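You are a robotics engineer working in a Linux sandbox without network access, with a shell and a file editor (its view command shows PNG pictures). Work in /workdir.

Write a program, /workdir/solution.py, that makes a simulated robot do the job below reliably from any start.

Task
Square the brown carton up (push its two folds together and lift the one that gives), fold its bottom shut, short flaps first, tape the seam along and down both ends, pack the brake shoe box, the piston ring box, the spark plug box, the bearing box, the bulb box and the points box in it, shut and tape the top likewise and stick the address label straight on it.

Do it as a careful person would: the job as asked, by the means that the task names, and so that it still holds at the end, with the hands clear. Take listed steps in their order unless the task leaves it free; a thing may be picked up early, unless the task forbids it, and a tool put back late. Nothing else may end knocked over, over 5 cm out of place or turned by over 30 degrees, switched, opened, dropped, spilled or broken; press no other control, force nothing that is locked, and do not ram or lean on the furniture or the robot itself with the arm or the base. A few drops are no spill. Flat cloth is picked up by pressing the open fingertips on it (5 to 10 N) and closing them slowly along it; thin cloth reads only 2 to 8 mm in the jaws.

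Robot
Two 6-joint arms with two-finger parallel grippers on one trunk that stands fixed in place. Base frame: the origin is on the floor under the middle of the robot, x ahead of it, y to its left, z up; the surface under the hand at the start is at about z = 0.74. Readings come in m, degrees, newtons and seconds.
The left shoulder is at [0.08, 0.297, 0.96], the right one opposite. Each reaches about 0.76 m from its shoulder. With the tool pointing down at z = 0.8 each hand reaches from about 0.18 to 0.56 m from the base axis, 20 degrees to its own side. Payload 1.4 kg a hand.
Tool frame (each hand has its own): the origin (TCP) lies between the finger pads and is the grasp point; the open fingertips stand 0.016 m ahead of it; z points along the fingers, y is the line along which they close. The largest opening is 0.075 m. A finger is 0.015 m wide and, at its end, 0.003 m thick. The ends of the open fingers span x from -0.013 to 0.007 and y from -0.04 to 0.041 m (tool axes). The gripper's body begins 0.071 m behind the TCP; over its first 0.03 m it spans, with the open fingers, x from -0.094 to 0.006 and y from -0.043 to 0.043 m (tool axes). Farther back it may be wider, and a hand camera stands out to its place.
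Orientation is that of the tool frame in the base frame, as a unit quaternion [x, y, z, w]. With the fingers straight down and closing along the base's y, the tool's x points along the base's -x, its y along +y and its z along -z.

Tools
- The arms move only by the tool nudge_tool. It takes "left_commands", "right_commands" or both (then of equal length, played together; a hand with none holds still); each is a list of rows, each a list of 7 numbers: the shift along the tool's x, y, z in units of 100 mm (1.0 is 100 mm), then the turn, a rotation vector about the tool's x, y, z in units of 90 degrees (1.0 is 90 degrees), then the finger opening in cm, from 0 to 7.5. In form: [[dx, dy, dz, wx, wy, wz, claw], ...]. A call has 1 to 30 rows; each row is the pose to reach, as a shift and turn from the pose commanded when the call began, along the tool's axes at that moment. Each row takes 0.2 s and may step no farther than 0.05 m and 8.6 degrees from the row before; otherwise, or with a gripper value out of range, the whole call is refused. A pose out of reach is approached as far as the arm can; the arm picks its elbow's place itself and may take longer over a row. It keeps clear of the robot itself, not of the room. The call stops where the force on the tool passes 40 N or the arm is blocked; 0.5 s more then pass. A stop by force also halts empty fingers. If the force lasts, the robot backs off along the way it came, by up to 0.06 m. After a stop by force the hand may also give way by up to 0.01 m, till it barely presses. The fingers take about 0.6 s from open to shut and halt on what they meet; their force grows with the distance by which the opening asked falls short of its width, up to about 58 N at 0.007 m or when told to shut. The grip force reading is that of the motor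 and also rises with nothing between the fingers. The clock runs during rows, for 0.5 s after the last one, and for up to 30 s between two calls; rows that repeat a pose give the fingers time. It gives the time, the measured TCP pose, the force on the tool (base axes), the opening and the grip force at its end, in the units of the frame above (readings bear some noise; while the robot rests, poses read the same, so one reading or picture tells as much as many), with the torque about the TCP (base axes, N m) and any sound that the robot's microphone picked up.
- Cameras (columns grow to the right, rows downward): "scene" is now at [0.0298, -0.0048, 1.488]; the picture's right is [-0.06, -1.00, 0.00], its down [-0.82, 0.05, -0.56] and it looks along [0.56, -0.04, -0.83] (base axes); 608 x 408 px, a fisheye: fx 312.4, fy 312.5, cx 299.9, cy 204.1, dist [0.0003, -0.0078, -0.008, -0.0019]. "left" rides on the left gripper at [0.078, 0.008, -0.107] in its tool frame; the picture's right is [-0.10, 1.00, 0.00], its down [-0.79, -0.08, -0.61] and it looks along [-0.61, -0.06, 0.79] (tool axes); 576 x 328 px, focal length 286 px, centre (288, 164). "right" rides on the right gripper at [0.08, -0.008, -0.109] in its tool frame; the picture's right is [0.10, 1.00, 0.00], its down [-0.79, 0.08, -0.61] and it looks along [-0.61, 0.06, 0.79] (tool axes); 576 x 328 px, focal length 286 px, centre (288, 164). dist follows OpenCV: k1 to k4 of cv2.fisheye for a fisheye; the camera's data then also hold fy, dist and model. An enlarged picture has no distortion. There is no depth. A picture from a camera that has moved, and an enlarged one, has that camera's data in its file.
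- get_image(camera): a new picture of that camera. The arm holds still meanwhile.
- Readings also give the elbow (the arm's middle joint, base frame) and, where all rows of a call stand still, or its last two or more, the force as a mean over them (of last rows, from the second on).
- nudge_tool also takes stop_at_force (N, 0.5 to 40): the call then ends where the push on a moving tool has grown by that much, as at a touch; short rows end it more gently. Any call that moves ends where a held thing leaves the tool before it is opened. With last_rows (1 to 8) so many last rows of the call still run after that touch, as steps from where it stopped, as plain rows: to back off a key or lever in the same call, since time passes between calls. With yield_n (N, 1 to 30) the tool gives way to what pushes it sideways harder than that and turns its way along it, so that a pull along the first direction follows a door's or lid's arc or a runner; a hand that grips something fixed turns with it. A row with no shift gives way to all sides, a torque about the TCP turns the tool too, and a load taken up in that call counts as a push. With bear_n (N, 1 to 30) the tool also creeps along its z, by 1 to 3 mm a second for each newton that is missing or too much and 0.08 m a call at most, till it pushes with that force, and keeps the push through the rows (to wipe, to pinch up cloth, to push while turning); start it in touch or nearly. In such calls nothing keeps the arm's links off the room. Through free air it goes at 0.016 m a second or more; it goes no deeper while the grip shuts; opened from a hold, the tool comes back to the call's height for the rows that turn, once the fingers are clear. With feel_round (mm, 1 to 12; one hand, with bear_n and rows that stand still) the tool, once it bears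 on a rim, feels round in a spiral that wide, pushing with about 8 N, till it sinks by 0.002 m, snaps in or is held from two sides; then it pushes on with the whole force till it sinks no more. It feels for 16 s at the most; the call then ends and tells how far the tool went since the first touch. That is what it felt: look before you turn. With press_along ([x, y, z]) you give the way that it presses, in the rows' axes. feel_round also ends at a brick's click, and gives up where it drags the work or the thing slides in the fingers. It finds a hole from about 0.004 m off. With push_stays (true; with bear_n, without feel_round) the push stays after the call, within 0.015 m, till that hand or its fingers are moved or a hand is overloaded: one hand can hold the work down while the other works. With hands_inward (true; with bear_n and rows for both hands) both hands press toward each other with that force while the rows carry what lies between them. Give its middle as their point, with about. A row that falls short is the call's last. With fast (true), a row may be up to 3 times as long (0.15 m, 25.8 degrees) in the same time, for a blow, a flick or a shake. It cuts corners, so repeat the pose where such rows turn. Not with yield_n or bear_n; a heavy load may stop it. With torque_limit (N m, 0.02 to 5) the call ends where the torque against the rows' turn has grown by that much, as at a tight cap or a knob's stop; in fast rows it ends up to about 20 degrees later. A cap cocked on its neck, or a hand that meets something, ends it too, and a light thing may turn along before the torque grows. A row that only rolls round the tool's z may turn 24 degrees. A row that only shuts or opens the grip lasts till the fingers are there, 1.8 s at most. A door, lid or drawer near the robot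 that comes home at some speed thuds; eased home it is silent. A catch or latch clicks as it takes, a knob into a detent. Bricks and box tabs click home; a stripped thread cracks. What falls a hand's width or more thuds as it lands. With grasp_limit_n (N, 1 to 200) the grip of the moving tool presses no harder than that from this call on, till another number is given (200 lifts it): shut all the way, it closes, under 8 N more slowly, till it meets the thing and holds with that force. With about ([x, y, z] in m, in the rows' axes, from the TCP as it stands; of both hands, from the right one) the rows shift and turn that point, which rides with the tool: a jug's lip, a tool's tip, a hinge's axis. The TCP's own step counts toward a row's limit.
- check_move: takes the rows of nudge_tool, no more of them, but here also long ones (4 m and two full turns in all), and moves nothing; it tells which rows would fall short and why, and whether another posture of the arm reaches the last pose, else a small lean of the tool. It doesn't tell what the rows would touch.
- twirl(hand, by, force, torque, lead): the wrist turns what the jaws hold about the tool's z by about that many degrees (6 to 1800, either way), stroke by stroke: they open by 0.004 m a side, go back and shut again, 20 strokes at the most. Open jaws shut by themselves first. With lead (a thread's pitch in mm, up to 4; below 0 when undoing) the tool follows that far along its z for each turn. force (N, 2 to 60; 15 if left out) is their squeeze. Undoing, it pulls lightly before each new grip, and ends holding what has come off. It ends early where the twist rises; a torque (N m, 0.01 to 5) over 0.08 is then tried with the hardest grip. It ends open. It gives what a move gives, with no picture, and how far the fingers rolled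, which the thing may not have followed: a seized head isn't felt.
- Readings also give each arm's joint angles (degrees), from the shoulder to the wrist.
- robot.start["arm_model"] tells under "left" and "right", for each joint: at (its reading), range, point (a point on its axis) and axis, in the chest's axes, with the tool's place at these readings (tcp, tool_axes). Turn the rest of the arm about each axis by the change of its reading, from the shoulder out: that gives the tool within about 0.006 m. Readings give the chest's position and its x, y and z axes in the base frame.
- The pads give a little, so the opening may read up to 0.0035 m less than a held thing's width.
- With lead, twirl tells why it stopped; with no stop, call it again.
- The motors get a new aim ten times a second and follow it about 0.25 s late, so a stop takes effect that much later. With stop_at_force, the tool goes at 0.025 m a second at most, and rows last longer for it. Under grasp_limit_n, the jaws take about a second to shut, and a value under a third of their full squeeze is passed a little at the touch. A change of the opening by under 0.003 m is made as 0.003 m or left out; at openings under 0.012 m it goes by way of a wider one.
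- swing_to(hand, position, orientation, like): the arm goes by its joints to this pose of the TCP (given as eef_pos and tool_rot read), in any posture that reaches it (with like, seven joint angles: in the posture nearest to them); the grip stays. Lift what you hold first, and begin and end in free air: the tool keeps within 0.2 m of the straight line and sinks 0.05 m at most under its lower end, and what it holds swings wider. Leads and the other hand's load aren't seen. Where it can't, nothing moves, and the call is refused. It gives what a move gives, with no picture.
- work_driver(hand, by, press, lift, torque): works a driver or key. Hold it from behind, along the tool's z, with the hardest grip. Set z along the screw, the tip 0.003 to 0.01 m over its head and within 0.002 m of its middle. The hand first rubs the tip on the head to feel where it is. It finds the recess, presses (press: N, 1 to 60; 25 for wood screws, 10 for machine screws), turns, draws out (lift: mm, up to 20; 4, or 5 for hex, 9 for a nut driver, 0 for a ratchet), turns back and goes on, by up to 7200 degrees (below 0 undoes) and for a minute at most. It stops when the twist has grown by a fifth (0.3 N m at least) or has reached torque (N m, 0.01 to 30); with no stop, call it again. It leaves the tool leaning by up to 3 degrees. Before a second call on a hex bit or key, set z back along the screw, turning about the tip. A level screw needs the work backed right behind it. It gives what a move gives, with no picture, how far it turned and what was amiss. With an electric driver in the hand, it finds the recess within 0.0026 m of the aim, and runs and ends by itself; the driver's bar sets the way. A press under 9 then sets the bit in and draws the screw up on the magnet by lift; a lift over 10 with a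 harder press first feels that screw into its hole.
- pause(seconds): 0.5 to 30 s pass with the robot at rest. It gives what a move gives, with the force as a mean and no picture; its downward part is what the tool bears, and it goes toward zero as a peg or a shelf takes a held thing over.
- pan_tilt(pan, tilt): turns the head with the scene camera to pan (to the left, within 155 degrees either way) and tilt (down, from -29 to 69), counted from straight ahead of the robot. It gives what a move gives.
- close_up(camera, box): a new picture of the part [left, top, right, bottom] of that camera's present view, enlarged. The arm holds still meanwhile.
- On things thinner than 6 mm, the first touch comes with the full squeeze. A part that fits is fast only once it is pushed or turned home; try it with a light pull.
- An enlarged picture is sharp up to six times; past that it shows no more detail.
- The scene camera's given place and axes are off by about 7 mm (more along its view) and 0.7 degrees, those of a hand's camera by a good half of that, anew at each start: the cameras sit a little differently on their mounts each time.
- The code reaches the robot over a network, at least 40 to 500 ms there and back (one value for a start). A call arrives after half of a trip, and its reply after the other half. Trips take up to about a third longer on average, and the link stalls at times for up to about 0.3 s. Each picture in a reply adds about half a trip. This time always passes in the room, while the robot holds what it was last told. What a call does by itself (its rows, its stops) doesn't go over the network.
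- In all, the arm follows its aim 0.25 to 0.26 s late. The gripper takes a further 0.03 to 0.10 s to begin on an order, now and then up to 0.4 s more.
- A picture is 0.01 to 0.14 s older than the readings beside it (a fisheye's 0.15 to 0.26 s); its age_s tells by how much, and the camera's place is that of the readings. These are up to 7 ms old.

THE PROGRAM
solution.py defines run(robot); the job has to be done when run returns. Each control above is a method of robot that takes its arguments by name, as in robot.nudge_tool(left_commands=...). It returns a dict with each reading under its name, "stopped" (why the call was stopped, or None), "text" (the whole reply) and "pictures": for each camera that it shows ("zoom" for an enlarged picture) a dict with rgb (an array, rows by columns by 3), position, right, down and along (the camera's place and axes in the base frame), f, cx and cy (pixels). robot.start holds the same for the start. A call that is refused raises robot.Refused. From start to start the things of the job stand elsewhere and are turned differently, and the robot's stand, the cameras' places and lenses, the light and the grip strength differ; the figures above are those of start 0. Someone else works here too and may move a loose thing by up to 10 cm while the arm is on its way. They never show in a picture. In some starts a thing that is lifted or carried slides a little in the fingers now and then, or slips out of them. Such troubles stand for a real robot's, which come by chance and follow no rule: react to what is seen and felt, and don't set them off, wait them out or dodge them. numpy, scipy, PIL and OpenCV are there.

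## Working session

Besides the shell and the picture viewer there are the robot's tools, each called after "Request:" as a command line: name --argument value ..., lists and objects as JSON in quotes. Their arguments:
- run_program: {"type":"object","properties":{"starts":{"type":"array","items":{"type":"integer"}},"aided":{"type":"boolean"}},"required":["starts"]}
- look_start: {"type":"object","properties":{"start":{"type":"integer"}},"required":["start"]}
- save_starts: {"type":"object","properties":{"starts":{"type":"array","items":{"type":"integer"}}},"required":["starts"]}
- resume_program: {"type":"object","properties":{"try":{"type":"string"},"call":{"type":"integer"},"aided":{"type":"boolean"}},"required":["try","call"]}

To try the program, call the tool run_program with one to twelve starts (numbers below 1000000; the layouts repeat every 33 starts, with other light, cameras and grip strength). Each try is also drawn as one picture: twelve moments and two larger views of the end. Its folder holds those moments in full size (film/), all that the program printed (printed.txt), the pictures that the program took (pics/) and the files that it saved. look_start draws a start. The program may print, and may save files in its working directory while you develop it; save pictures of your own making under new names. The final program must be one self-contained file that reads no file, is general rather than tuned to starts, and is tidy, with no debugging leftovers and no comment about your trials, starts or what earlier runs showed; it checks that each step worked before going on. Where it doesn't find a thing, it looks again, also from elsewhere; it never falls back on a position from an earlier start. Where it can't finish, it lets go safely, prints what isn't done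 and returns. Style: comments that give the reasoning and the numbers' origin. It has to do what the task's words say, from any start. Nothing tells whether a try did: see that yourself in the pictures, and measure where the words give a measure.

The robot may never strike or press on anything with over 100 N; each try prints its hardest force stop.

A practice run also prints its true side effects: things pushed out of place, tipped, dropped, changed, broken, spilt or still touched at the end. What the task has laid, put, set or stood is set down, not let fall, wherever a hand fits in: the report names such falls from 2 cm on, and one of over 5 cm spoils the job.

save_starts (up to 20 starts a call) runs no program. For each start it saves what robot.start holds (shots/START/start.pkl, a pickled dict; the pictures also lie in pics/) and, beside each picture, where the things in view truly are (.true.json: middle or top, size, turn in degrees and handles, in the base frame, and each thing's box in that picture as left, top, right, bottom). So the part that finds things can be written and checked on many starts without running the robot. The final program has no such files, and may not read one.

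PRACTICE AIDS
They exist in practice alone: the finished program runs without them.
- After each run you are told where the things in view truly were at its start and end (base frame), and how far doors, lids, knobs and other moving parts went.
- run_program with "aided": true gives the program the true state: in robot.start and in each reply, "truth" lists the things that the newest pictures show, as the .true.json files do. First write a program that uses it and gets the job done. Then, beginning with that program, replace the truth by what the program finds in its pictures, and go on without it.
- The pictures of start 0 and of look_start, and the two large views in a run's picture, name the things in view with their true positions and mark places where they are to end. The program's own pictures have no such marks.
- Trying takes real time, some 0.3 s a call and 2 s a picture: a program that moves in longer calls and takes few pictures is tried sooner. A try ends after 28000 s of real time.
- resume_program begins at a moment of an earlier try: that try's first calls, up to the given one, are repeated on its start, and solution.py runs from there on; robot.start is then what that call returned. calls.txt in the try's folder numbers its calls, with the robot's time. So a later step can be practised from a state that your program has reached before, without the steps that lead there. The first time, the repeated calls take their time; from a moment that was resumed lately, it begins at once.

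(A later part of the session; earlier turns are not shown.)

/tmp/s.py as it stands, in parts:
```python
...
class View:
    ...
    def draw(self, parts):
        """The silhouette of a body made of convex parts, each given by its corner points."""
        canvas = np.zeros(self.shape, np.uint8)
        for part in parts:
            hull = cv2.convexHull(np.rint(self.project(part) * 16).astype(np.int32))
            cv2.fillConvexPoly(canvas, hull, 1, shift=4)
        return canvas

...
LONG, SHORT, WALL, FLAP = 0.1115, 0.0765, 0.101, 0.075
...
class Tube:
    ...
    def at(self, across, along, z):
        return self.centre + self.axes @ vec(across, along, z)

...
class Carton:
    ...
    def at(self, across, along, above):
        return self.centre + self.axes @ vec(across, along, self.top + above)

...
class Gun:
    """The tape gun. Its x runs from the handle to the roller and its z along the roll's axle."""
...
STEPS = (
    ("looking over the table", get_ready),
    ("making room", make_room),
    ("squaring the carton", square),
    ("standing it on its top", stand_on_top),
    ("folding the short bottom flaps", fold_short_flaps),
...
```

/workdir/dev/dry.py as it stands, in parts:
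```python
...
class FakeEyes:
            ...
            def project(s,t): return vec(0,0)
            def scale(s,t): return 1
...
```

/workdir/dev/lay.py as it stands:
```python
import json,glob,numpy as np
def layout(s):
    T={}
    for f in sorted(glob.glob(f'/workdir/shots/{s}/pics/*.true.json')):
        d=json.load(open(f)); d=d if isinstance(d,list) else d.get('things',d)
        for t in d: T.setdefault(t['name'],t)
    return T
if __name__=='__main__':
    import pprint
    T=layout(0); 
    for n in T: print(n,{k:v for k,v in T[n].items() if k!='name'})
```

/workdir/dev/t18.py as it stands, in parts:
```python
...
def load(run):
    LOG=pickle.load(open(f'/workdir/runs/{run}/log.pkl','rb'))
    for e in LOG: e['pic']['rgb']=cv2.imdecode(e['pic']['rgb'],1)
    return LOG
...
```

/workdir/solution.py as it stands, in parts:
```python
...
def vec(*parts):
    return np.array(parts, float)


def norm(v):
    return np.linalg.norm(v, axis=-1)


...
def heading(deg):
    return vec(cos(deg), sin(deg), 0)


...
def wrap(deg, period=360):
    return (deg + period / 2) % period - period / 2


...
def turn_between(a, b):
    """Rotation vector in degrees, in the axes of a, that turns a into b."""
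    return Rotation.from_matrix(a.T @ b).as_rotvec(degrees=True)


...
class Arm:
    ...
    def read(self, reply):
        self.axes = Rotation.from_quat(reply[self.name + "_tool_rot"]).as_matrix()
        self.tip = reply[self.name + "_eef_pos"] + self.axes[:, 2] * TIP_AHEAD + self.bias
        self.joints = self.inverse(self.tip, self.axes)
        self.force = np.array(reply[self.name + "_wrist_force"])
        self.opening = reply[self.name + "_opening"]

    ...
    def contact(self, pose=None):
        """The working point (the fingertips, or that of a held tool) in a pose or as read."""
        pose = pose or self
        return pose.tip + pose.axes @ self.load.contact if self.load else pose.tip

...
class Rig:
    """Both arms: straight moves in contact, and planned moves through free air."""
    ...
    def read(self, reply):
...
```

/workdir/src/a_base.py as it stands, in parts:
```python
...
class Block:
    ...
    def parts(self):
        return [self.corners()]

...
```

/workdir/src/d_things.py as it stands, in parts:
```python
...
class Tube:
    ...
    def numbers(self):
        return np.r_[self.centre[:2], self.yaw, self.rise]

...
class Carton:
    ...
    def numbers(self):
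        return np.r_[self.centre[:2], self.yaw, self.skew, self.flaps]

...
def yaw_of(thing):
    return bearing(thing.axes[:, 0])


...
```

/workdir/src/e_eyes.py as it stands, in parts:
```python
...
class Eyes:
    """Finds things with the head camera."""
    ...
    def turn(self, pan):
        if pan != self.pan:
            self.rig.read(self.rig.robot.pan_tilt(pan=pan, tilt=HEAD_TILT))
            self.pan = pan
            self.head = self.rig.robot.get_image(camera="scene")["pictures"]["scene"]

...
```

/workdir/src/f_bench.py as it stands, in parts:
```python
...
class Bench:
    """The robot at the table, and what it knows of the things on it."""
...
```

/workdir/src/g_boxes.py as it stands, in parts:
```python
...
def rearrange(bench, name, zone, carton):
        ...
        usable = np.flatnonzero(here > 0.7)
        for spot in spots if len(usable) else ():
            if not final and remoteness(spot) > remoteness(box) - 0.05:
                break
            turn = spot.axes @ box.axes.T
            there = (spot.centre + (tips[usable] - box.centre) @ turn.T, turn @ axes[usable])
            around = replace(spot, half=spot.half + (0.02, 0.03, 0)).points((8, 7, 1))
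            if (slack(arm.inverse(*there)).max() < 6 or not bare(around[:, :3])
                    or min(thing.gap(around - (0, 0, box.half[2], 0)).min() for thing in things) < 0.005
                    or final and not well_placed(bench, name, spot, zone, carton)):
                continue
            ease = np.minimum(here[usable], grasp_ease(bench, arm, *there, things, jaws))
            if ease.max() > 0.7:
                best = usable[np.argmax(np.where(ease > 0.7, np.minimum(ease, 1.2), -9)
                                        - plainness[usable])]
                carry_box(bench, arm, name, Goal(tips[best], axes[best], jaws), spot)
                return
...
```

```bash
cd /workdir/src; sed -i 's/thing.gap(around - (0, 0, box.half\[2\], 0))/thing.gap(around)/' g_boxes.py; cd ../dev; time python dry.py 6 4 2>&1 | tail -50
```

```text
== start 6 0.243 -0.583
   looking over the table t=95 calls=28 pics=22 cpu 2 {}
   making room t=230 calls=81 pics=46 cpu 5 {'lpis': 0.002, 'lspa': -0.003, 'rbea': 0.002, 'lbea': 0.002} l:pis>0.46,0.38 DRAW spa l:spa>0.28,0.42 r:bea>0.40,0.28 l:bea>0.38,0.28
   squaring the carton t=264 calls=89 pics=49 cpu 0 {'rgun': -0.005}
   standing it on its top t=289 calls=96 pics=53 cpu 0 {}
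   folding the short bottom flaps t=324 calls=104 pics=58 cpu 1 {}
   folding the long bottom flaps t=402 calls=127 pics=67 cpu 2 {'arms': 0.005}
   taping the bottom t=560 calls=208 pics=74 cpu 10 {'arms': 0.008}
   laying the carton down t=622 calls=223 pics=83 cpu 1 {}
   standing it upright t=645 calls=229 pics=87 cpu 0 {}
   packing the boxes t=852 calls=311 pics=125 cpu 2 {'lspa': 0.002, 'lpoi': 0.002, 'lean': (11, 'left', [0.36, 0.1, 0.96], 'miss 0'), 'lbra': 0.002, 'lbul': 0.002, 'lbea': 0.002, 'lpis': 0.002}
   folding the short top flaps t=890 calls=319 pics=130 cpu 1 {}
   folding the long top flaps t=973 calls=342 pics=139 cpu 2 {'arms': 0.005}
   taping the top t=1106 calls=411 pics=145 cpu 1 {'arms': 0.008}
The label is not straight.
   sticking on the label t=1184 calls=437 pics=153 cpu 1 {'lean': (9, 'right', [0.28, -0.03, 0.89], 'miss 0')}
   putting the tape gun back t=1214 calls=450 pics=156 cpu 0 {}
== start 4 0.343 -0.433
   looking over the table t=88 calls=27 pics=22 cpu 2 {}
   making room TROUBLE there is no good place for the piston ring box ['l:spa>0.52,0.44', 'l:bea>0.52,0.52', 'DRAW bra', 'l:bra>0.42,0.32', 'l:bra>0.64,0.38', 'DRAW pis', 'DRAW pis', 'l:pis>0.42,0.32', 'DRAW pis', 'DRAW pis', 'DRAW pis', 'DRAW pis', 'DRAW pis', 'DRAW pis', 'DRAW pis', 'DRAW pis', 'DRAW pis', 'DRAW pis', 'DRAW pis']
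real	1m9.907s
user	1m9.614s
sys	0m0.112s
```

```bash
cd /workdir/dev; cat > wrap.py <<'E'


# ================================================================ development wrapper
import pickle, base64, zlib, time, traceback
np.set_printoptions(precision=3, suppress=True, linewidth=220)
class D: n = 0; t = 0; truth = {}; fresh = {}; log = open('log.txt', 'w', buffering=1); views = []; rec = open('eyes.pkl', 'wb'); bench = None; last = None
def note(*a): print('%3d %6.1f' % (D.n, D.t), *a, file=D.log)
def freeze(o):
    if isinstance(o, Arm) and freeze.deep: return ('@arm', o.name)
    if type(o).__name__ in ('Goal', 'Load', 'Block', 'Tube', 'Carton', 'Gun'): return ('@', type(o).__name__, freeze(vars(o)))
    if isinstance(o, dict): return {k: freeze(v) for k, v in o.items()}
    if isinstance(o, (list, tuple)): return [freeze(v) for v in o]
    return o
freeze.deep = True
def thaw(o):
    if isinstance(o, tuple) and o[0] == '@': return globals()[o[1]](**thaw(o[2]))
    if isinstance(o, dict): return {k: thaw(v) for k, v in o.items()}
    if isinstance(o, list): return [thaw(v) for v in o]
    return o
def parts_of(b): return {'bench': b, 'eyes': b.eyes, 'left': b.left, 'right': b.right}
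def snapshot(b): return {k: freeze({n: v for n, v in vars(o).items() if n not in ('rig', 'eyes', 'left', 'right', 'arms', 'head')}) for k, o in parts_of(b).items()}
class Proxy:
    def __init__(s, r): s.r = r; s.start = r.start; s.Refused = r.Refused
    def __getattr__(s, name):
        def call(**k):
            rep = getattr(s.r, name)(**k); D.n += 1; D.t = rep.get('t', D.t); D.last = rep
            D.fresh = {t['name']: t for t in rep.get('truth') or []}; D.truth.update(D.fresh)
            x = [l for l in rep['text'].split('\n') if l.startswith(('heard', 'stopped')) or 'reach' in l]
            if rep['stopped'] or x: note('   !', rep['stopped'] or '', *[l[:150] for l in x])
            return rep
        return call
def true_carton():
    T = D.truth; t = T.get('brown carton')
    if not t: return ''
    o = 'T%s y%d t%d' % (np.array(t['centre']), wrap(t['yaw'] + 90 - 45, 180) + 45, t['tilt'])
    if t['tilt'] > 80:
        y = t['yaw'] + 90; c = vec(*t['centre']) + heading(y) * SHORT; o = 'T%s y%d t%d' % (c, wrap(y - 45, 180) + 45, t['tilt'])
    return o + ' ' + ' '.join(''.join(w[0] for w in n.split()[2:]) + '=%.0f' % v['now'] for n, v in sorted(T.items()) if n.startswith('brown carton') and 'now' in v and abs(v['now']) > 3 and (n.endswith('flap') or 'right' in n))
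def overlay(v, parts, name):
    im = cv2.resize(v.picture['rgb'], v.shape[::-1], interpolation=cv2.INTER_AREA)[..., ::-1].copy()
    im[v.hidden] = im[v.hidden] // 2 + np.uint8([60, 0, 0])
    for p in parts: cv2.drawContours(im, cv2.findContours(v.draw([p]), 0, 1)[0], -1, (0, 255, 0))
    cv2.imwrite('o%03d_%s.jpg' % (D.n, name), im)
def watch(cls, name, after):
    f = getattr(cls, name)
    def g(s, *a, **k):
        D.views = []; r = f(s, *a, **k)
        try:
            after(s, r, *a)
            pickle.dump(dict(n=D.n, name=name, args=freeze(a), result=freeze(r) if name != 'fingertip' else None, views=[v[:2] for v in D.views], state=snapshot(D.bench), truth=dict(D.truth)), D.rec); D.rec.flush()
        except Exception: note(traceback.format_exc())
        return r
    setattr(cls, name, g)
_view = Eyes.view
def view(s, *a, **k):
    v = _view(s, *a, **k); D.views.append((D.n, np.packbits(v.hidden), v)); return v
Eyes.view = view
def a_carton(s, r, g, *a):
    note('carton', r and '%s %s' % (type(r).__name__, r.numbers().round(3)), true_carton()); overlay(D.views[-1][2], (r or g[0]).parts(), 'carton')
def err(r, n, turn=0, period=180):
    t = D.truth.get(n)
    if not r or not t: return r and (r.centre, round(yaw_of(r)))
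    c = r.origin if isinstance(r, Gun) else r.centre
    return '%s y%.0f err %s %.0f%s' % (c, yaw_of(r), ((c - t['centre']) * 1e3).round(), wrap(yaw_of(r) - t['yaw'] - turn, period), ' tilt %d' % t['tilt'] if t['tilt'] else '')
def a_box(s, r, n, g, c): note(n, err(r, n, 0, 90)); (r or overlay(D.views[-1][2], g.parts(), 'box'))
def a_gun(s, r, *a): note('gun', err(r, 'red tape gun', 0, 360)); overlay(D.views[-1][2], r.parts() if r else [], 'gun')
def a_label(s, r, *a): note('label', err(r, 'address label', 90)); overlay(D.views[-1][2], r.parts() if r else [], 'label')
def world(arm, g): return Gun(arm.tip + arm.axes @ g.origin, arm.axes @ g.axes)
def a_held(s, r, arm, h):
    t = D.fresh.get('red tape gun'); w = world(arm, r or h)
    note('held gun', bool(r), 'roller moved', ((w.at(Gun.ROLLER) - world(arm, h).at(Gun.ROLLER)) * 1e3).round(), t and ('origin err', ((w.origin - t['centre']) * 1e3).round(), 'handle err', ((w.at(vec(-.094, -.016, 0)) - t['handles'][0]) * 1e3).round()))
    overlay(D.views[-1][2], w.parts(), 'held')
watch(Eyes, 'carton', a_carton); watch(Eyes, 'box', a_box); watch(Eyes, 'gun', a_gun); watch(Eyes, 'label', a_label); watch(Eyes, 'held_gun', a_held)
watch(Eyes, 'fingertip', lambda s, r, arm: note('tip', arm.name, arm.tip, r and ((r[1] - r[0].project(arm.tip)) / r[0].scale(arm.tip) * 1e3).round(1)))
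_move = Rig.move
def move(s, paths, *a, **k):
    try: _move(s, paths, *a, **k)
    finally:
        note('    ', *['%s %s e%s r%.0f%s o%.1f' % (arm.name[0], arm.contact(), ((arm.contact() - arm.contact(arm.aim)) * 1e3).round().astype(int), norm(turn_between(arm.axes, arm.aim.axes)), ' F%.0f' % norm(arm.aim.push) if arm.aim.push.any() else '', arm.opening * 1e3) for arm in paths], '| ' + true_carton() if 'brown carton' in D.fresh else '')
Rig.move = move
_print = print
def print(*a, **k):
    if 'file' not in k: note('PRINT', *a)
    _print(*a, **k)
def traced(name):
    f = globals()[name]
    def g(*a, **k):
        note('>', name, *[x for x in a[1:] if isinstance(x, (str, bool))]); return f(*a, **k)
    globals()[name] = g
for _n in 'calibrate rearrange carry_box draw_box take_box pack_box drag_flat slide tumble break_long_flaps press_long_flaps take_gun put_gun lay_tape take_label'.split(): traced(_n)
def staged(k, what, step):
    def g(b):
        if k < FIRST: return
        if k >= LAST: raise SystemExit
        pickle.dump((D.n, snapshot(b)), open('ck%02d.pkl' % k, 'ab')); note('=====', k, what, 'real %.0f' % (time.time() - T0))
        if k == 1: note('mount', b.eyes.mount * [1e3, 1e3, 1e3, 1, 1, 1], [(a.offsets, a.shift * 1e3) for a in b.arms], b.eyes.edge, b.eyes.wall, b.spot)
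        return step(b)
    return what, g
T0 = time.time(); STEPS = tuple(staged(k, *s) for k, s in enumerate(STEPS))
_init = Bench.__init__
def init(s, robot):
    _init(s, robot); D.bench = s
    if STATE:
        D.n, st = pickle.loads(zlib.decompress(base64.b64decode(STATE)))
        for k, o in parts_of(s).items(): vars(o).update(thaw(st[k]))
        s.eyes.pan = None; s.eyes.turn(0)
Bench.__init__ = init
_run = run
def run(robot):
    try: _run(Proxy(robot))
    except SystemExit: pass
    finally: note('END real %.0f' % (time.time() - T0)); _print('calls', D.n, 't', D.t, 'real %.0f' % (time.time() - T0))
E
cat > mk.py <<'E'
"""mk.py [last] [run first]: build solution.py with the wrapper; 'final' builds it plain"""
import sys,glob,pickle,zlib,base64
src=''.join(open(f).read() for f in sorted(glob.glob('/workdir/src/[a-w]_*.py'))); a=sys.argv[1:]
if a[:1]!=['final']:
    last=int(a[0]) if a else 99; first=0; st=None
    if len(a)>1:
        first=int(a[2]); ck=pickle.load(open(f'/workdir/runs/{a[1]}/ck{first:02d}.pkl','rb')); st=base64.b64encode(zlib.compress(pickle.dumps(ck))).decode(); print('resume at call',ck[0])
    src+=f'\nFIRST,LAST,STATE={first},{last},{st!r}\n'+open('/workdir/dev/wrap.py').read()
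open('/workdir/solution.py','w').write(src); compile(src,'s','exec')
E
python mk.py
```

```text
(no output)
```

Request:
run_program --starts '[6]' --aided true

```text
start 6: the program crashed; ended at 348 s after 220 calls; force stops 3, the hardest at 40 N; side effects: pk bearing is still touched; picture: runs/049_start6/film.png
truly, at the start (base frame, m): brown carton middle [0.428, 0.005, 0.742], turned -90.0 degrees; brake shoe box middle [0.633, 0.356, 0.758], turned 139.0 degrees; brown carton inside top [0.383, 0.005, 0.818], turned -90.0 degrees; piston ring box middle [0.319, 0.185, 0.749], turned -45.0 degrees; spark plug box middle [0.647, 0.238, 0.753], turned -120.0 degrees; bearing box middle [0.596, -0.023, 0.751], turned -162.0 degrees; bulb box middle [0.289, 0.289, 0.759], turned -14.0 degrees; points box middle [0.382, 0.402, 0.752], turned -140.0 degrees; address label middle [0.543, -0.475, 0.815], turned -90.0 degrees; brown carton back bottom flap middle [0.339, -0.145, 0.751], turned to 0.0 degrees (shut 90.0, open 0.0); brown carton front bottom flap middle [0.339, 0.005, 0.742], turned to 0.0 degrees (shut 90.0, open 0.0); brown carton left bottom flap middle [0.343, 0.04, 0.748], turned to 0.0 degrees (shut 90.0, open 0.0); brown carton left wall middle [0.428, 0.04, 0.748], turned to 2.0 degrees (shut 90.0, open 0.0); brown carton back wall middle [0.428, -0.145, 0.751], turned to 178.0 degrees (shut 90.0, open 0.0); brown carton left top flap middle [0.513, 0.04, 0.748], turned to 0.0 degrees (shut 90.0, open 0.0); brown carton front top flap middle [0.517, 0.005, 0.742], turned to 0.0 degrees (shut 90.0, open 0.0)
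truly, at the end (base frame, m): brown carton middle [0.427, 0.005, 0.742], turned -90.0 degrees; brake shoe box middle [0.633, 0.356, 0.758], turned 139.0 degrees; brown carton inside top [0.382, 0.005, 0.818], turned -90.0 degrees; piston ring box middle [0.464, 0.396, 0.749], turned 0.0 degrees; spark plug box middle [0.389, 0.476, 0.753], turned 180.0 degrees; bearing box middle [0.501, -0.294, 1.13], turned -180.0 degrees; bulb box middle [0.289, 0.289, 0.759], turned -14.0 degrees; points box middle [0.382, 0.402, 0.752], turned -140.0 degrees; address label middle [0.543, -0.475, 0.815], turned -90.0 degrees; red tape gun middle [0.462, -0.348, 0.769], turned 5.0 degrees; label feeder middle [0.569, -0.475, 0.777], turned -90.0 degrees; brown carton back top flap middle [0.516, -0.144, 0.751], turned to 0.0 degrees (shut 90.0, open 0.0); brown carton back wall middle [0.428, -0.145, 0.751], turned to 178.0 degrees (shut 90.0, open 0.0); brown carton back bottom flap middle [0.339, -0.145, 0.751], turned to 0.0 degrees (shut 90.0, open 0.0); steel plate middle [0.393, 0.59, 0.753], turned -80.0 degrees; plate rest middle [0.468, 0.59, 0.746], turned -90.0 degrees
truly, parts that move: brown carton back bottom flap turns from 90 (shut) to 0 (open) degrees: 0 at the start, 0 to 0 on the way, 0 at the end; brown carton front bottom flap turns from 90 (shut) to 0 (open) degrees: 0 at the start, 0 to 0 on the way, 0 at the end; brown carton left bottom flap turns from 90 (shut) to 0 (open) degrees: 0 at the start, 0 to 0 on the way, 0 at the end; brown carton left wall turns from 90 (shut) to 0 (open) degrees: 2 at the start, 2 to 2 on the way, 2 at the end; brown carton back wall turns from 90 (shut) to 0 (open) degrees: 178 at the start, 178 to 178 on the way, 178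 at the end; brown carton left top flap turns from 90 (shut) to 0 (open) degrees: 0 at the start, 0 to 0 on the way, 0 at the end; brown carton front top flap turns from 90 (shut) to 0 (open) degrees: 0 at the start, 0 to 0 on the way, 0 at the end; brown carton back top flap turns from 90 (shut) to 0 (open) degrees: 0 at the start, 0 to 0 on the way, 0 at the end
stopped in row 7 (left hand): the force on the tool passed its limit at 40 N (the readings are from after the stop); the commanded pose is now the measured one; trying again
stopped in row 7 (left hand): the force on the tool passed its limit at 40 N (the readings are from after the stop); the commanded pose is now the measured one; trying again
stopped in row 8 (left hand): the force on the tool passed its limit at 40 N (the readings are from after the stop); the commanded pose is now the measured one; trying again
a pose was out of reach; trying again
the bearing box is not to be seen; trying again
the bearing box is not to be seen; trying again
the bearing box is not to be seen; trying again
calls 220 t 348.1 real 419
Traceback (most recent call last):
  File "solution.py", line 2192, in run
    try: _run(Proxy(robot))
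         ~~~~^^^^^^^^^^^^^^
  File "solution.py", line 2076, in run
    bench.attempt(step)
    ~~~~~~~~~~~~~^^^^^^
  File "solution.py", line 1122, in attempt
    return action(self, *args)
  File "solution.py", line 2179, in g
    return step(b)
  File "solution.py", line 1443, in make_room
    tidy(bench, list(BOXES), zone, packing_place(bench))
    ~~~~^^^^^^^^^^^^^^^^^^^^^^^^^^^^^^^^^^^^^^^^^^^^^^^^
  File "solution.py", line 1416, in tidy
    if not well_placed(bench, name, bench.boxes[name], zone, carton)]
                                    ~~~~~~~~~~~^^^^^^
KeyError: 'bearing box'
```

```bash
cd /workdir; ls; ls src dev; wc -l src/*; cat runs/049_start6/log.txt | cut -c1-220 | tail -150
```

```text
dev
old
pics
runs
shots
solution.py
src
start0
v
dev:
base.py
crop.py
dry.py
e1.py
e2.py
e3.py
e4.py
e5.py
e6.py
g1.py
g2.py
g3.py
g4.py
g5.py
g6.py
geo.py
gun0.py
h1.py
h2.py
h3.py
kin.py
last.py
last_.py
lay.py
lib0.py
lib1.py
mk.py
mk.sh
mont.py
stands.json
t1.py
t10.py
t11.py
t12.py
t13.py
t14.py
t15.py
t16.py
t17.py
t18.py
t19.py
t2.py
t20.py
t21.py
t22.py
t23.py
t24.py
t25.py
t26.py
t27.py
t3.py
t4.py
t5.py
t6.py
t7.py
t8.py
t9.py
vis.py
wrap.py

src:
a_base.py
b_arm.py
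c_view.py
d_things.py
e_eyes.py
f_bench.py
g_boxes.py
h_carton.py
i_tape.py
j_label.py
k_run.py
  131 src/a_base.py
  353 src/b_arm.py
  124 src/c_view.py
  169 src/d_things.py
  262 src/e_eyes.py
  185 src/f_bench.py
  260 src/g_boxes.py
  285 src/h_carton.py
  204 src/i_tape.py
   77 src/j_label.py
   30 src/k_run.py
 2080 total
 24   30.8      l [0.43  0.16  0.796] e[-4  0 -6] r2 o0.0 | T[0.428 0.005 0.742] y0 t0 
 26   38.0      l [0.555 0.156 0.743] e[ 1 -4 21] r0 o0.0 | T[0.428 0.005 0.742] y0 t0 
 27   38.0 tip left [0.555 0.156 0.743] None
 28   40.0      l [0.55  0.158 0.793] e[-4 -2 -9] r1 o0.0 | T[0.428 0.005 0.742] y0 t0 
 30   45.9 tip left [0.349 0.025 0.837] [-6.7  5. ]
 32   51.3 tip left [ 0.334 -0.087  0.861] [-7.5  1.5]
 34   55.1 tip left [ 0.28  -0.006  0.978] [-5.5  3.7]
 37   67.2      r [ 0.357 -0.302  0.739] e[ 3 -2 17] r1 o0.0 | T[0.428 0.005 0.742] y0 t0 
 38   67.2 tip right [ 0.357 -0.302  0.739] [-2.8 -3.7]
 39   69.1      r [ 0.349 -0.301  0.799] e[-5 -1 -3] r1 o0.0 | T[0.428 0.005 0.742] y0 t0 
 41   77.2      r [0.397 0.239 0.74 ] e[ 3 -1 18] r1 o0.0 | T[0.428 0.005 0.742] y0 t0 
 42   77.2 tip right [0.397 0.239 0.74 ] [-5.7  7.5]
 43   79.1      r [0.395 0.236 0.792] e[  1  -4 -10] r1 o0.0 | T[0.428 0.005 0.742] y0 t0 
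 45   86.0      r [0.419 0.161 0.742] e[ 5  1 20] r1 o0.0 | T[0.428 0.005 0.742] y0 t0 
 46   86.0 tip right [0.419 0.161 0.742] None
 47   87.8      r [0.413 0.155 0.793] e[-1 -5 -9] r1 o0.0 | T[0.428 0.005 0.742] y0 t0 
 49   94.7 tip right [ 0.345 -0.144  0.842] [0.8 0.2]
 51  100.0 tip right [ 0.333 -0.025  0.855] [-3.3  3. ]
 53  103.8 tip right [ 0.281 -0.085  0.978] [-3.3  1.7]
 57  107.7 carton Tube [ 0.427  0.004 -0.25   1.5  ] T[0.428 0.005 0.742] y0 t0 
 58  107.7 gun [ 0.462 -0.35   0.769] y5 err [-0. -2.  0.] 0
 59  107.7 label [ 0.541 -0.476  0.815] y-0 err [-2. -1.  0.] -0
 62  107.7 brake shoe box [0.627 0.354 0.758] y-42 err [-6. -2.  0.] -1
 63  107.7 bulb box [0.286 0.29  0.759] y166 err [-3.  1.  0.] 0
 64  107.7 spark plug box [0.642 0.237 0.753] y60 err [-5. -1.  0.] 0
 65  107.7 points box [0.379 0.401 0.752] y39 err [-3. -1.  0.] -1
 66  107.7 bearing box [ 0.592 -0.023  0.751] y19 err [-4. -0.  0.] 1
 67  107.7 piston ring box [0.316 0.185 0.749] y-45 err [-3.  0.  0.] 0
 67  107.7 ===== 1 making room real 133
 67  107.7 mount [ 3.704 -3.896 -0.916 -0.102  0.167  0.8  ] [(array([ 0.039, -0.047,  0.393, -0.53 ,  0.141,  0.   ]), array([-1.037,  2.02 ,  1.863])), (array([ 0.018,  0.158,  0.029, -1.376, -0.522,  0.   ]), array([-
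 67  107.7 > rearrange piston ring box
 68  107.7 piston ring box [0.316 0.185 0.749] y-46 err [-3.  0.  0.] -1
 69  107.7 > carry_box piston ring box
 69  107.7 > take_box piston ring box
 71  120.4 piston ring box [0.316 0.186 0.749] y-46 err [-3.  1.  0.] -1
 72  122.0      l [0.321 0.184 0.783] e[ 5 -1  4] r1 o74.8 | T[0.428 0.005 0.742] y0 t0 
 73  123.1      l [0.316 0.186 0.779] e[0 0 0] r1 o74.8 | T[0.428 0.005 0.742] y0 t0 
 74  124.8      l [0.317 0.185 0.75 ] e[1 0 1] r1 o74.8 | T[0.428 0.005 0.742] y0 t0 
 75  125.9      l [0.317 0.185 0.749] e[ 1 -1  0] r1 o74.8 | T[0.428 0.005 0.742] y0 t0 
 76  129.2      l [0.317 0.185 0.748] e[ 1  0 -1] r1 o54.7 | T[0.428 0.005 0.742] y0 t0 
 77  131.1      l [0.31  0.189 0.81 ] e[-6  4 -9] r1 o54.7 | T[0.428 0.005 0.742] y0 t0 
 79  136.1      l [0.468 0.398 0.776] e[ 4 -2  7] r1 o54.7 | T[0.428 0.005 0.742] y0 t0 
 80  137.2      l [0.466 0.399 0.771] e[ 2 -1  2] r1 o54.7 | T[0.428 0.005 0.742] y0 t0 
 81  138.3      l [0.464 0.4   0.768] e[ 0  0 -1] r1 o54.7 | T[0.428 0.005 0.742] y0 t0 
 82  139.9      l [0.464 0.4   0.748] e[0 0 1] r1 o54.7 | T[0.428 0.005 0.742] y0 t0 
 83  141.9      l [0.463 0.4   0.747] e[-1  0  0] r1 o74.8 | T[0.428 0.005 0.742] y0 t0 
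 84  143.4      l [0.455 0.399 0.804] e[ -9  -1 -13] r1 o74.8 | T[0.428 0.005 0.742] y0 t0 
 86  147.3 piston ring box [0.46  0.395 0.749] y0 err [-4. -1.  0.] 0
 86  147.3 > rearrange spark plug box
 87  147.3 spark plug box [0.642 0.237 0.753] y60 err [-5. -1.  0.] 0
 88  147.3 > draw_box spark plug box
 90  154.5      l [0.648 0.237 0.793] e[ 6  0 12] r1 o0.0 | T[0.428 0.005 0.742] y0 t0 
 91  155.6      l [0.639 0.238 0.774] e[-3  1 -7] r0 o0.0 | T[0.428 0.005 0.742] y0 t0 
 92  156.6      l [0.638 0.238 0.774] e[-4  1 -7] r0 o0.0 | T[0.428 0.005 0.742] y0 t0 
 93  157.7      l [0.64  0.236 0.78 ] e[-1  0 -1] r0 o0.0 | T[0.428 0.005 0.742] y0 t0 
 94  159.8    ! stopped in row 7 (left hand): the force on the tool passed its limit at 40 N (the readings are from after the stop); the commanded pose is now the measured one stopped in row 7 (left hand): the force on t
 94  159.8      l [0.6   0.242 0.744] e[0 0 0] r0 o0.0 | T[0.428 0.005 0.742] y0 t0 
 94  159.8 PRINT stopped in row 7 (left hand): the force on the tool passed its limit at 40 N (the readings are from after the stop); the commanded pose is now the measured one; trying again
 95  160.7      l [0.6   0.242 0.744] e[0 0 0] r0 o0.0 r [ 0.495 -0.296  1.148] e[0 2 0] r0 o0.0 | T[0.428 0.005 0.742] y0 t0 
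 96  162.2      l [0.593 0.243 0.776] e[ 2  0 -6] r0 o0.0 | T[0.428 0.005 0.742] y0 t0 
 97  166.5 > rearrange spark plug box
 98  166.5 spark plug box [0.642 0.237 0.753] y60 err [-5. -1.  0.] 0
 99  166.5 > draw_box spark plug box
101  173.3      l [0.645 0.235 0.79 ] e[ 4 -1  9] r1 o0.0 | T[0.428 0.005 0.742] y0 t0 
102  174.4      l [0.641 0.236 0.78 ] e[-1  0 -1] r0 o0.0 | T[0.428 0.005 0.742] y0 t0 
103  179.7      l [0.506 0.253 0.812] e[ -7   2 -14] r1 o0.0 | T[0.428 0.005 0.742] y0 t0 
107  183.4 spark plug box [0.641 0.237 0.753] y60 err [-5. -2.  0.] 0
107  183.4 > rearrange spark plug box
108  183.4 spark plug box [0.641 0.238 0.753] y60 err [-5. -1.  0.] 0
109  183.4 > draw_box spark plug box
111  191.2      l [0.645 0.238 0.791] e[ 3  0 10] r1 o0.0 | T[0.428 0.005 0.742] y0 t0 
112  192.3      l [0.64  0.238 0.78 ] e[-1  1 -1] r0 o0.0 | T[0.428 0.005 0.742] y0 t0 
113  194.4    ! stopped in row 7 (left hand): the force on the tool passed its limit at 40 N (the readings are from after the stop); the commanded pose is now the measured one stopped in row 7 (left hand): the force on t
113  194.4      l [0.598 0.246 0.744] e[0 0 0] r0 o0.0 | T[0.428 0.005 0.742] y0 t0 
113  194.4 PRINT stopped in row 7 (left hand): the force on the tool passed its limit at 40 N (the readings are from after the stop); the commanded pose is now the measured one; trying again
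114  195.3      l [0.598 0.246 0.744] e[0 0 0] r0 o0.0 r [ 0.495 -0.295  1.148] e[0 2 0] r0 o0.0 | T[0.428 0.005 0.742] y0 t0 
115  196.8      l [0.59  0.247 0.775] e[ 1  0 -7] r0 o0.0 | T[0.428 0.005 0.742] y0 t0 
116  201.1 > rearrange spark plug box
117  201.1 spark plug box [0.633 0.239 0.753] y76 err [-4. -2.  0.] -0 tilt 90
118  201.1 > draw_box spark plug box
120  207.6      l [0.637 0.241 0.791] e[ 4  1 10] r1 o0.0 | T[0.428 0.005 0.742] y0 t0 
121  208.7      l [0.633 0.24  0.781] e[0 1 0] r1 o0.0 | T[0.428 0.005 0.742] y0 t0 
122  214.0      l [0.495 0.253 0.81 ] e[ -8   0 -16] r1 o0.0 | T[0.428 0.005 0.742] y0 t0 
124  217.7 spark plug box [0.612 0.244 0.753] y76 err [-5. -1.  0.] -0 tilt 180
124  217.7 > rearrange spark plug box
125  217.7 spark plug box [0.612 0.244 0.753] y76 err [-5. -1.  0.] -0 tilt 180
126  217.7 > draw_box spark plug box
128  224.8      l [0.615 0.245 0.79 ] e[3 1 9] r1 o0.0 | T[0.428 0.005 0.742] y0 t0 
129  226.0      l [0.615 0.243 0.785] e[ 3 -1  4] r1 o0.0 | T[0.428 0.005 0.742] y0 t0 
130  227.1      l [0.609 0.244 0.774] e[-3  0 -7] r0 o0.0 | T[0.428 0.005 0.742] y0 t0 
131  228.2      l [0.608 0.244 0.774] e[-4  0 -7] r0 o0.0 | T[0.428 0.005 0.742] y0 t0 
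132  230.4    ! stopped in row 8 (left hand): the force on the tool passed its limit at 40 N (the readings are from after the stop); the commanded pose is now the measured one stopped in row 8 (left hand): the force on t
132  230.4      l [0.561 0.252 0.743] e[0 0 0] r0 o0.0 | T[0.428 0.005 0.742] y0 t0 
132  230.4 PRINT stopped in row 8 (left hand): the force on the tool passed its limit at 40 N (the readings are from after the stop); the commanded pose is now the measured one; trying again
133  231.3      l [0.561 0.252 0.743] e[0 0 0] r0 o0.0 r [ 0.495 -0.295  1.148] e[0 2 0] r1 o0.0 | T[0.428 0.005 0.742] y0 t0 
134  232.8      l [0.555 0.253 0.774] e[ 0  1 -8] r0 o0.0 | T[0.428 0.005 0.742] y0 t0 
135  237.1 > rearrange spark plug box
136  237.1 spark plug box [0.595 0.247 0.753] y76 err [-4. -1.  0.] -0 tilt 90
137  237.1 > draw_box spark plug box
139  243.8      l [0.597 0.249 0.79 ] e[3 3 9] r1 o0.0 | T[0.428 0.005 0.742] y0 t0 
140  244.9      l [0.595 0.248 0.782] e[0 1 1] r1 o0.0 | T[0.428 0.005 0.742] y0 t0 
141  250.2      l [0.459 0.26  0.81 ] e[ -6   0 -16] r1 o0.0 | T[0.428 0.005 0.742] y0 t0 
143  254.0 spark plug box [0.577 0.251 0.753] y80 err [-4. -0.  0.] -0
143  254.0 > rearrange spark plug box
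144  254.0 spark plug box [0.576 0.25  0.753] y80 err [-5. -1.  0.] -0
145  254.0 > carry_box spark plug box
145  254.0 > take_box spark plug box
147  259.5 spark plug box [0.576 0.25  0.753] y79 err [-5. -1.  0.] -1
148  261.1      l [0.579 0.244 0.789] e[ 4 -1 10] r1 o51.3 | T[0.428 0.005 0.742] y0 t0 
149  262.2      l [0.572 0.246 0.773] e[-3  0 -6] r1 o51.3 | T[0.428 0.005 0.742] y0 t0 
150  263.3      l [0.577 0.245 0.782] e[1 0 3] r1 o51.3 | T[0.428 0.005 0.742] y0 t0 
151  264.4      l [0.576 0.246 0.78 ] e[1 0 1] r1 o51.3 | T[0.428 0.005 0.742] y0 t0 
152  266.1      l [0.577 0.245 0.754] e[2 0 5] r1 o51.3 | T[0.428 0.005 0.742] y0 t0 
153  267.2      l [0.576 0.245 0.75 ] e[ 1 -1  1] r1 o51.3 | T[0.428 0.005 0.742] y0 t0 
154  270.7      l [0.574 0.245 0.744] e[-1  0 -5] r1 o25.2 | T[0.428 0.005 0.742] y0 t0 
155  272.6      l [0.568 0.246 0.798] e[ -7   1 -21] r2 o25.2 | T[0.428 0.005 0.742] y0 t0 
157  278.4      l [0.381 0.481 0.773] e[2 1 4] r0 o25.2 | T[0.428 0.005 0.742] y0 t0 
158  279.6      l [0.379 0.48  0.77 ] e[0 0 1] r0 o25.2 | T[0.428 0.005 0.742] y0 t0 
159  281.3      l [0.378 0.479 0.748] e[-1 -1  1] r0 o25.2 | T[0.428 0.005 0.742] y0 t0 
160  283.2      l [0.379 0.48  0.748] e[0 0 1] r0 o52.4 | T[0.428 0.005 0.742] y0 t0 
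161  284.7      l [0.373 0.477 0.808] e[-6 -3 -9] r1 o52.4 | T[0.428 0.005 0.742] y0 t0 
163  288.4 spark plug box [0.387 0.475 0.753] y0 err [-2. -1.  0.] 0
163  288.4 > rearrange bearing box
164  288.4 bearing box [ 0.592 -0.023  0.751] y18 err [-4. -0.  0.] 0
165  288.4 > carry_box bearing box
165  288.4 > take_box bearing box
167  295.7 bearing box [ 0.592 -0.023  0.751] y18 err [-4. -0.  0.] 0
168  297.4      r [ 0.596 -0.011  0.794] e[ 4 12 15] r2 o74.5 | T[0.428 0.005 0.742] y0 t0 
169  298.4      r [ 0.591 -0.017  0.782] e[-1  6  3] r1 o74.5 | T[0.428 0.005 0.742] y0 t0 
170  299.5      r [ 0.591 -0.021  0.78 ] e[-1  2  1] r1 o74.5 | T[0.428 0.005 0.742] y0 t0 
171  300.6      r [ 0.591 -0.022  0.778] e[-1  1 -1] r1 o74.5 | T[0.428 0.005 0.742] y0 t0 
172  302.3      r [ 0.593 -0.024  0.752] e[2 0 3] r2 o74.5 | T[0.428 0.005 0.742] y0 t0 
173  303.4      r [ 0.593 -0.024  0.749] e[1 0 0] r2 o74.5 | T[0.428 0.005 0.742] y0 t0 
174  306.5      r [ 0.592 -0.024  0.748] e[ 0 -1 -1] r2 o54.1 | T[0.428 0.005 0.742] y0 t0 
175  308.4      r [ 0.581 -0.03   0.788] e[-10  -7 -31] r2 o54.1 | T[0.427 0.005 0.742] y0 t0 
176  312.2    !  right hand out of reach, approached as far as the arm can: row 15 (row 15: the arm is stretched; short by 0.009 m and 1.0 degrees)
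176  312.2 PRINT a pose was out of reach; trying again
177  313.1      l [0.482 0.42  1.134] e[0 1 0] r0 o52.4 r [0.41  0.277 0.825] e[-1  0  0] r0 o54.1 | T[0.427 0.005 0.742] y0 t0 
178  319.7 > rearrange bearing box
190  326.7 PRINT the bearing box is not to be seen; trying again
191  327.9      l [0.482 0.42  1.135] e[0 1 0] r0 o52.4 r [ 0.505 -0.295  1.134] e[ 1  3 -5] r1 o54.1 | T[0.427 0.005 0.742] y0 t0 
192  328.9 > rearrange bearing box
204  336.1 PRINT the bearing box is not to be seen; trying again
205  337.4      l [0.482 0.42  1.136] e[0 1 0] r0 o52.4 r [ 0.505 -0.294  1.125] e[ 2  3 -7] r1 o54.1 | T[0.427 0.005 0.742] y0 t0 
206  338.5 > rearrange bearing box
218  345.6 PRINT the bearing box is not to be seen; trying again
219  347.0      l [0.482 0.419 1.137] e[0 1 0] r0 o52.4 r [ 0.504 -0.294  1.121] e[ 1  2 -6] r1 o54.1 | T[0.427 0.005 0.742] y0 t0 
220  348.1 ===== 1 making room real 419
220  348.1 mount [ 3.704 -3.896 -0.916 -0.102  0.167  0.8  ] [(array([ 0.039, -0.047,  0.393, -0.53 ,  0.141,  0.   ]), array([-1.037,  2.02 ,  1.863])), (array([ 0.018,  0.158,  0.029, -1.376, -0.522,  0.   ]), array([-
220  348.1 END real 419
```

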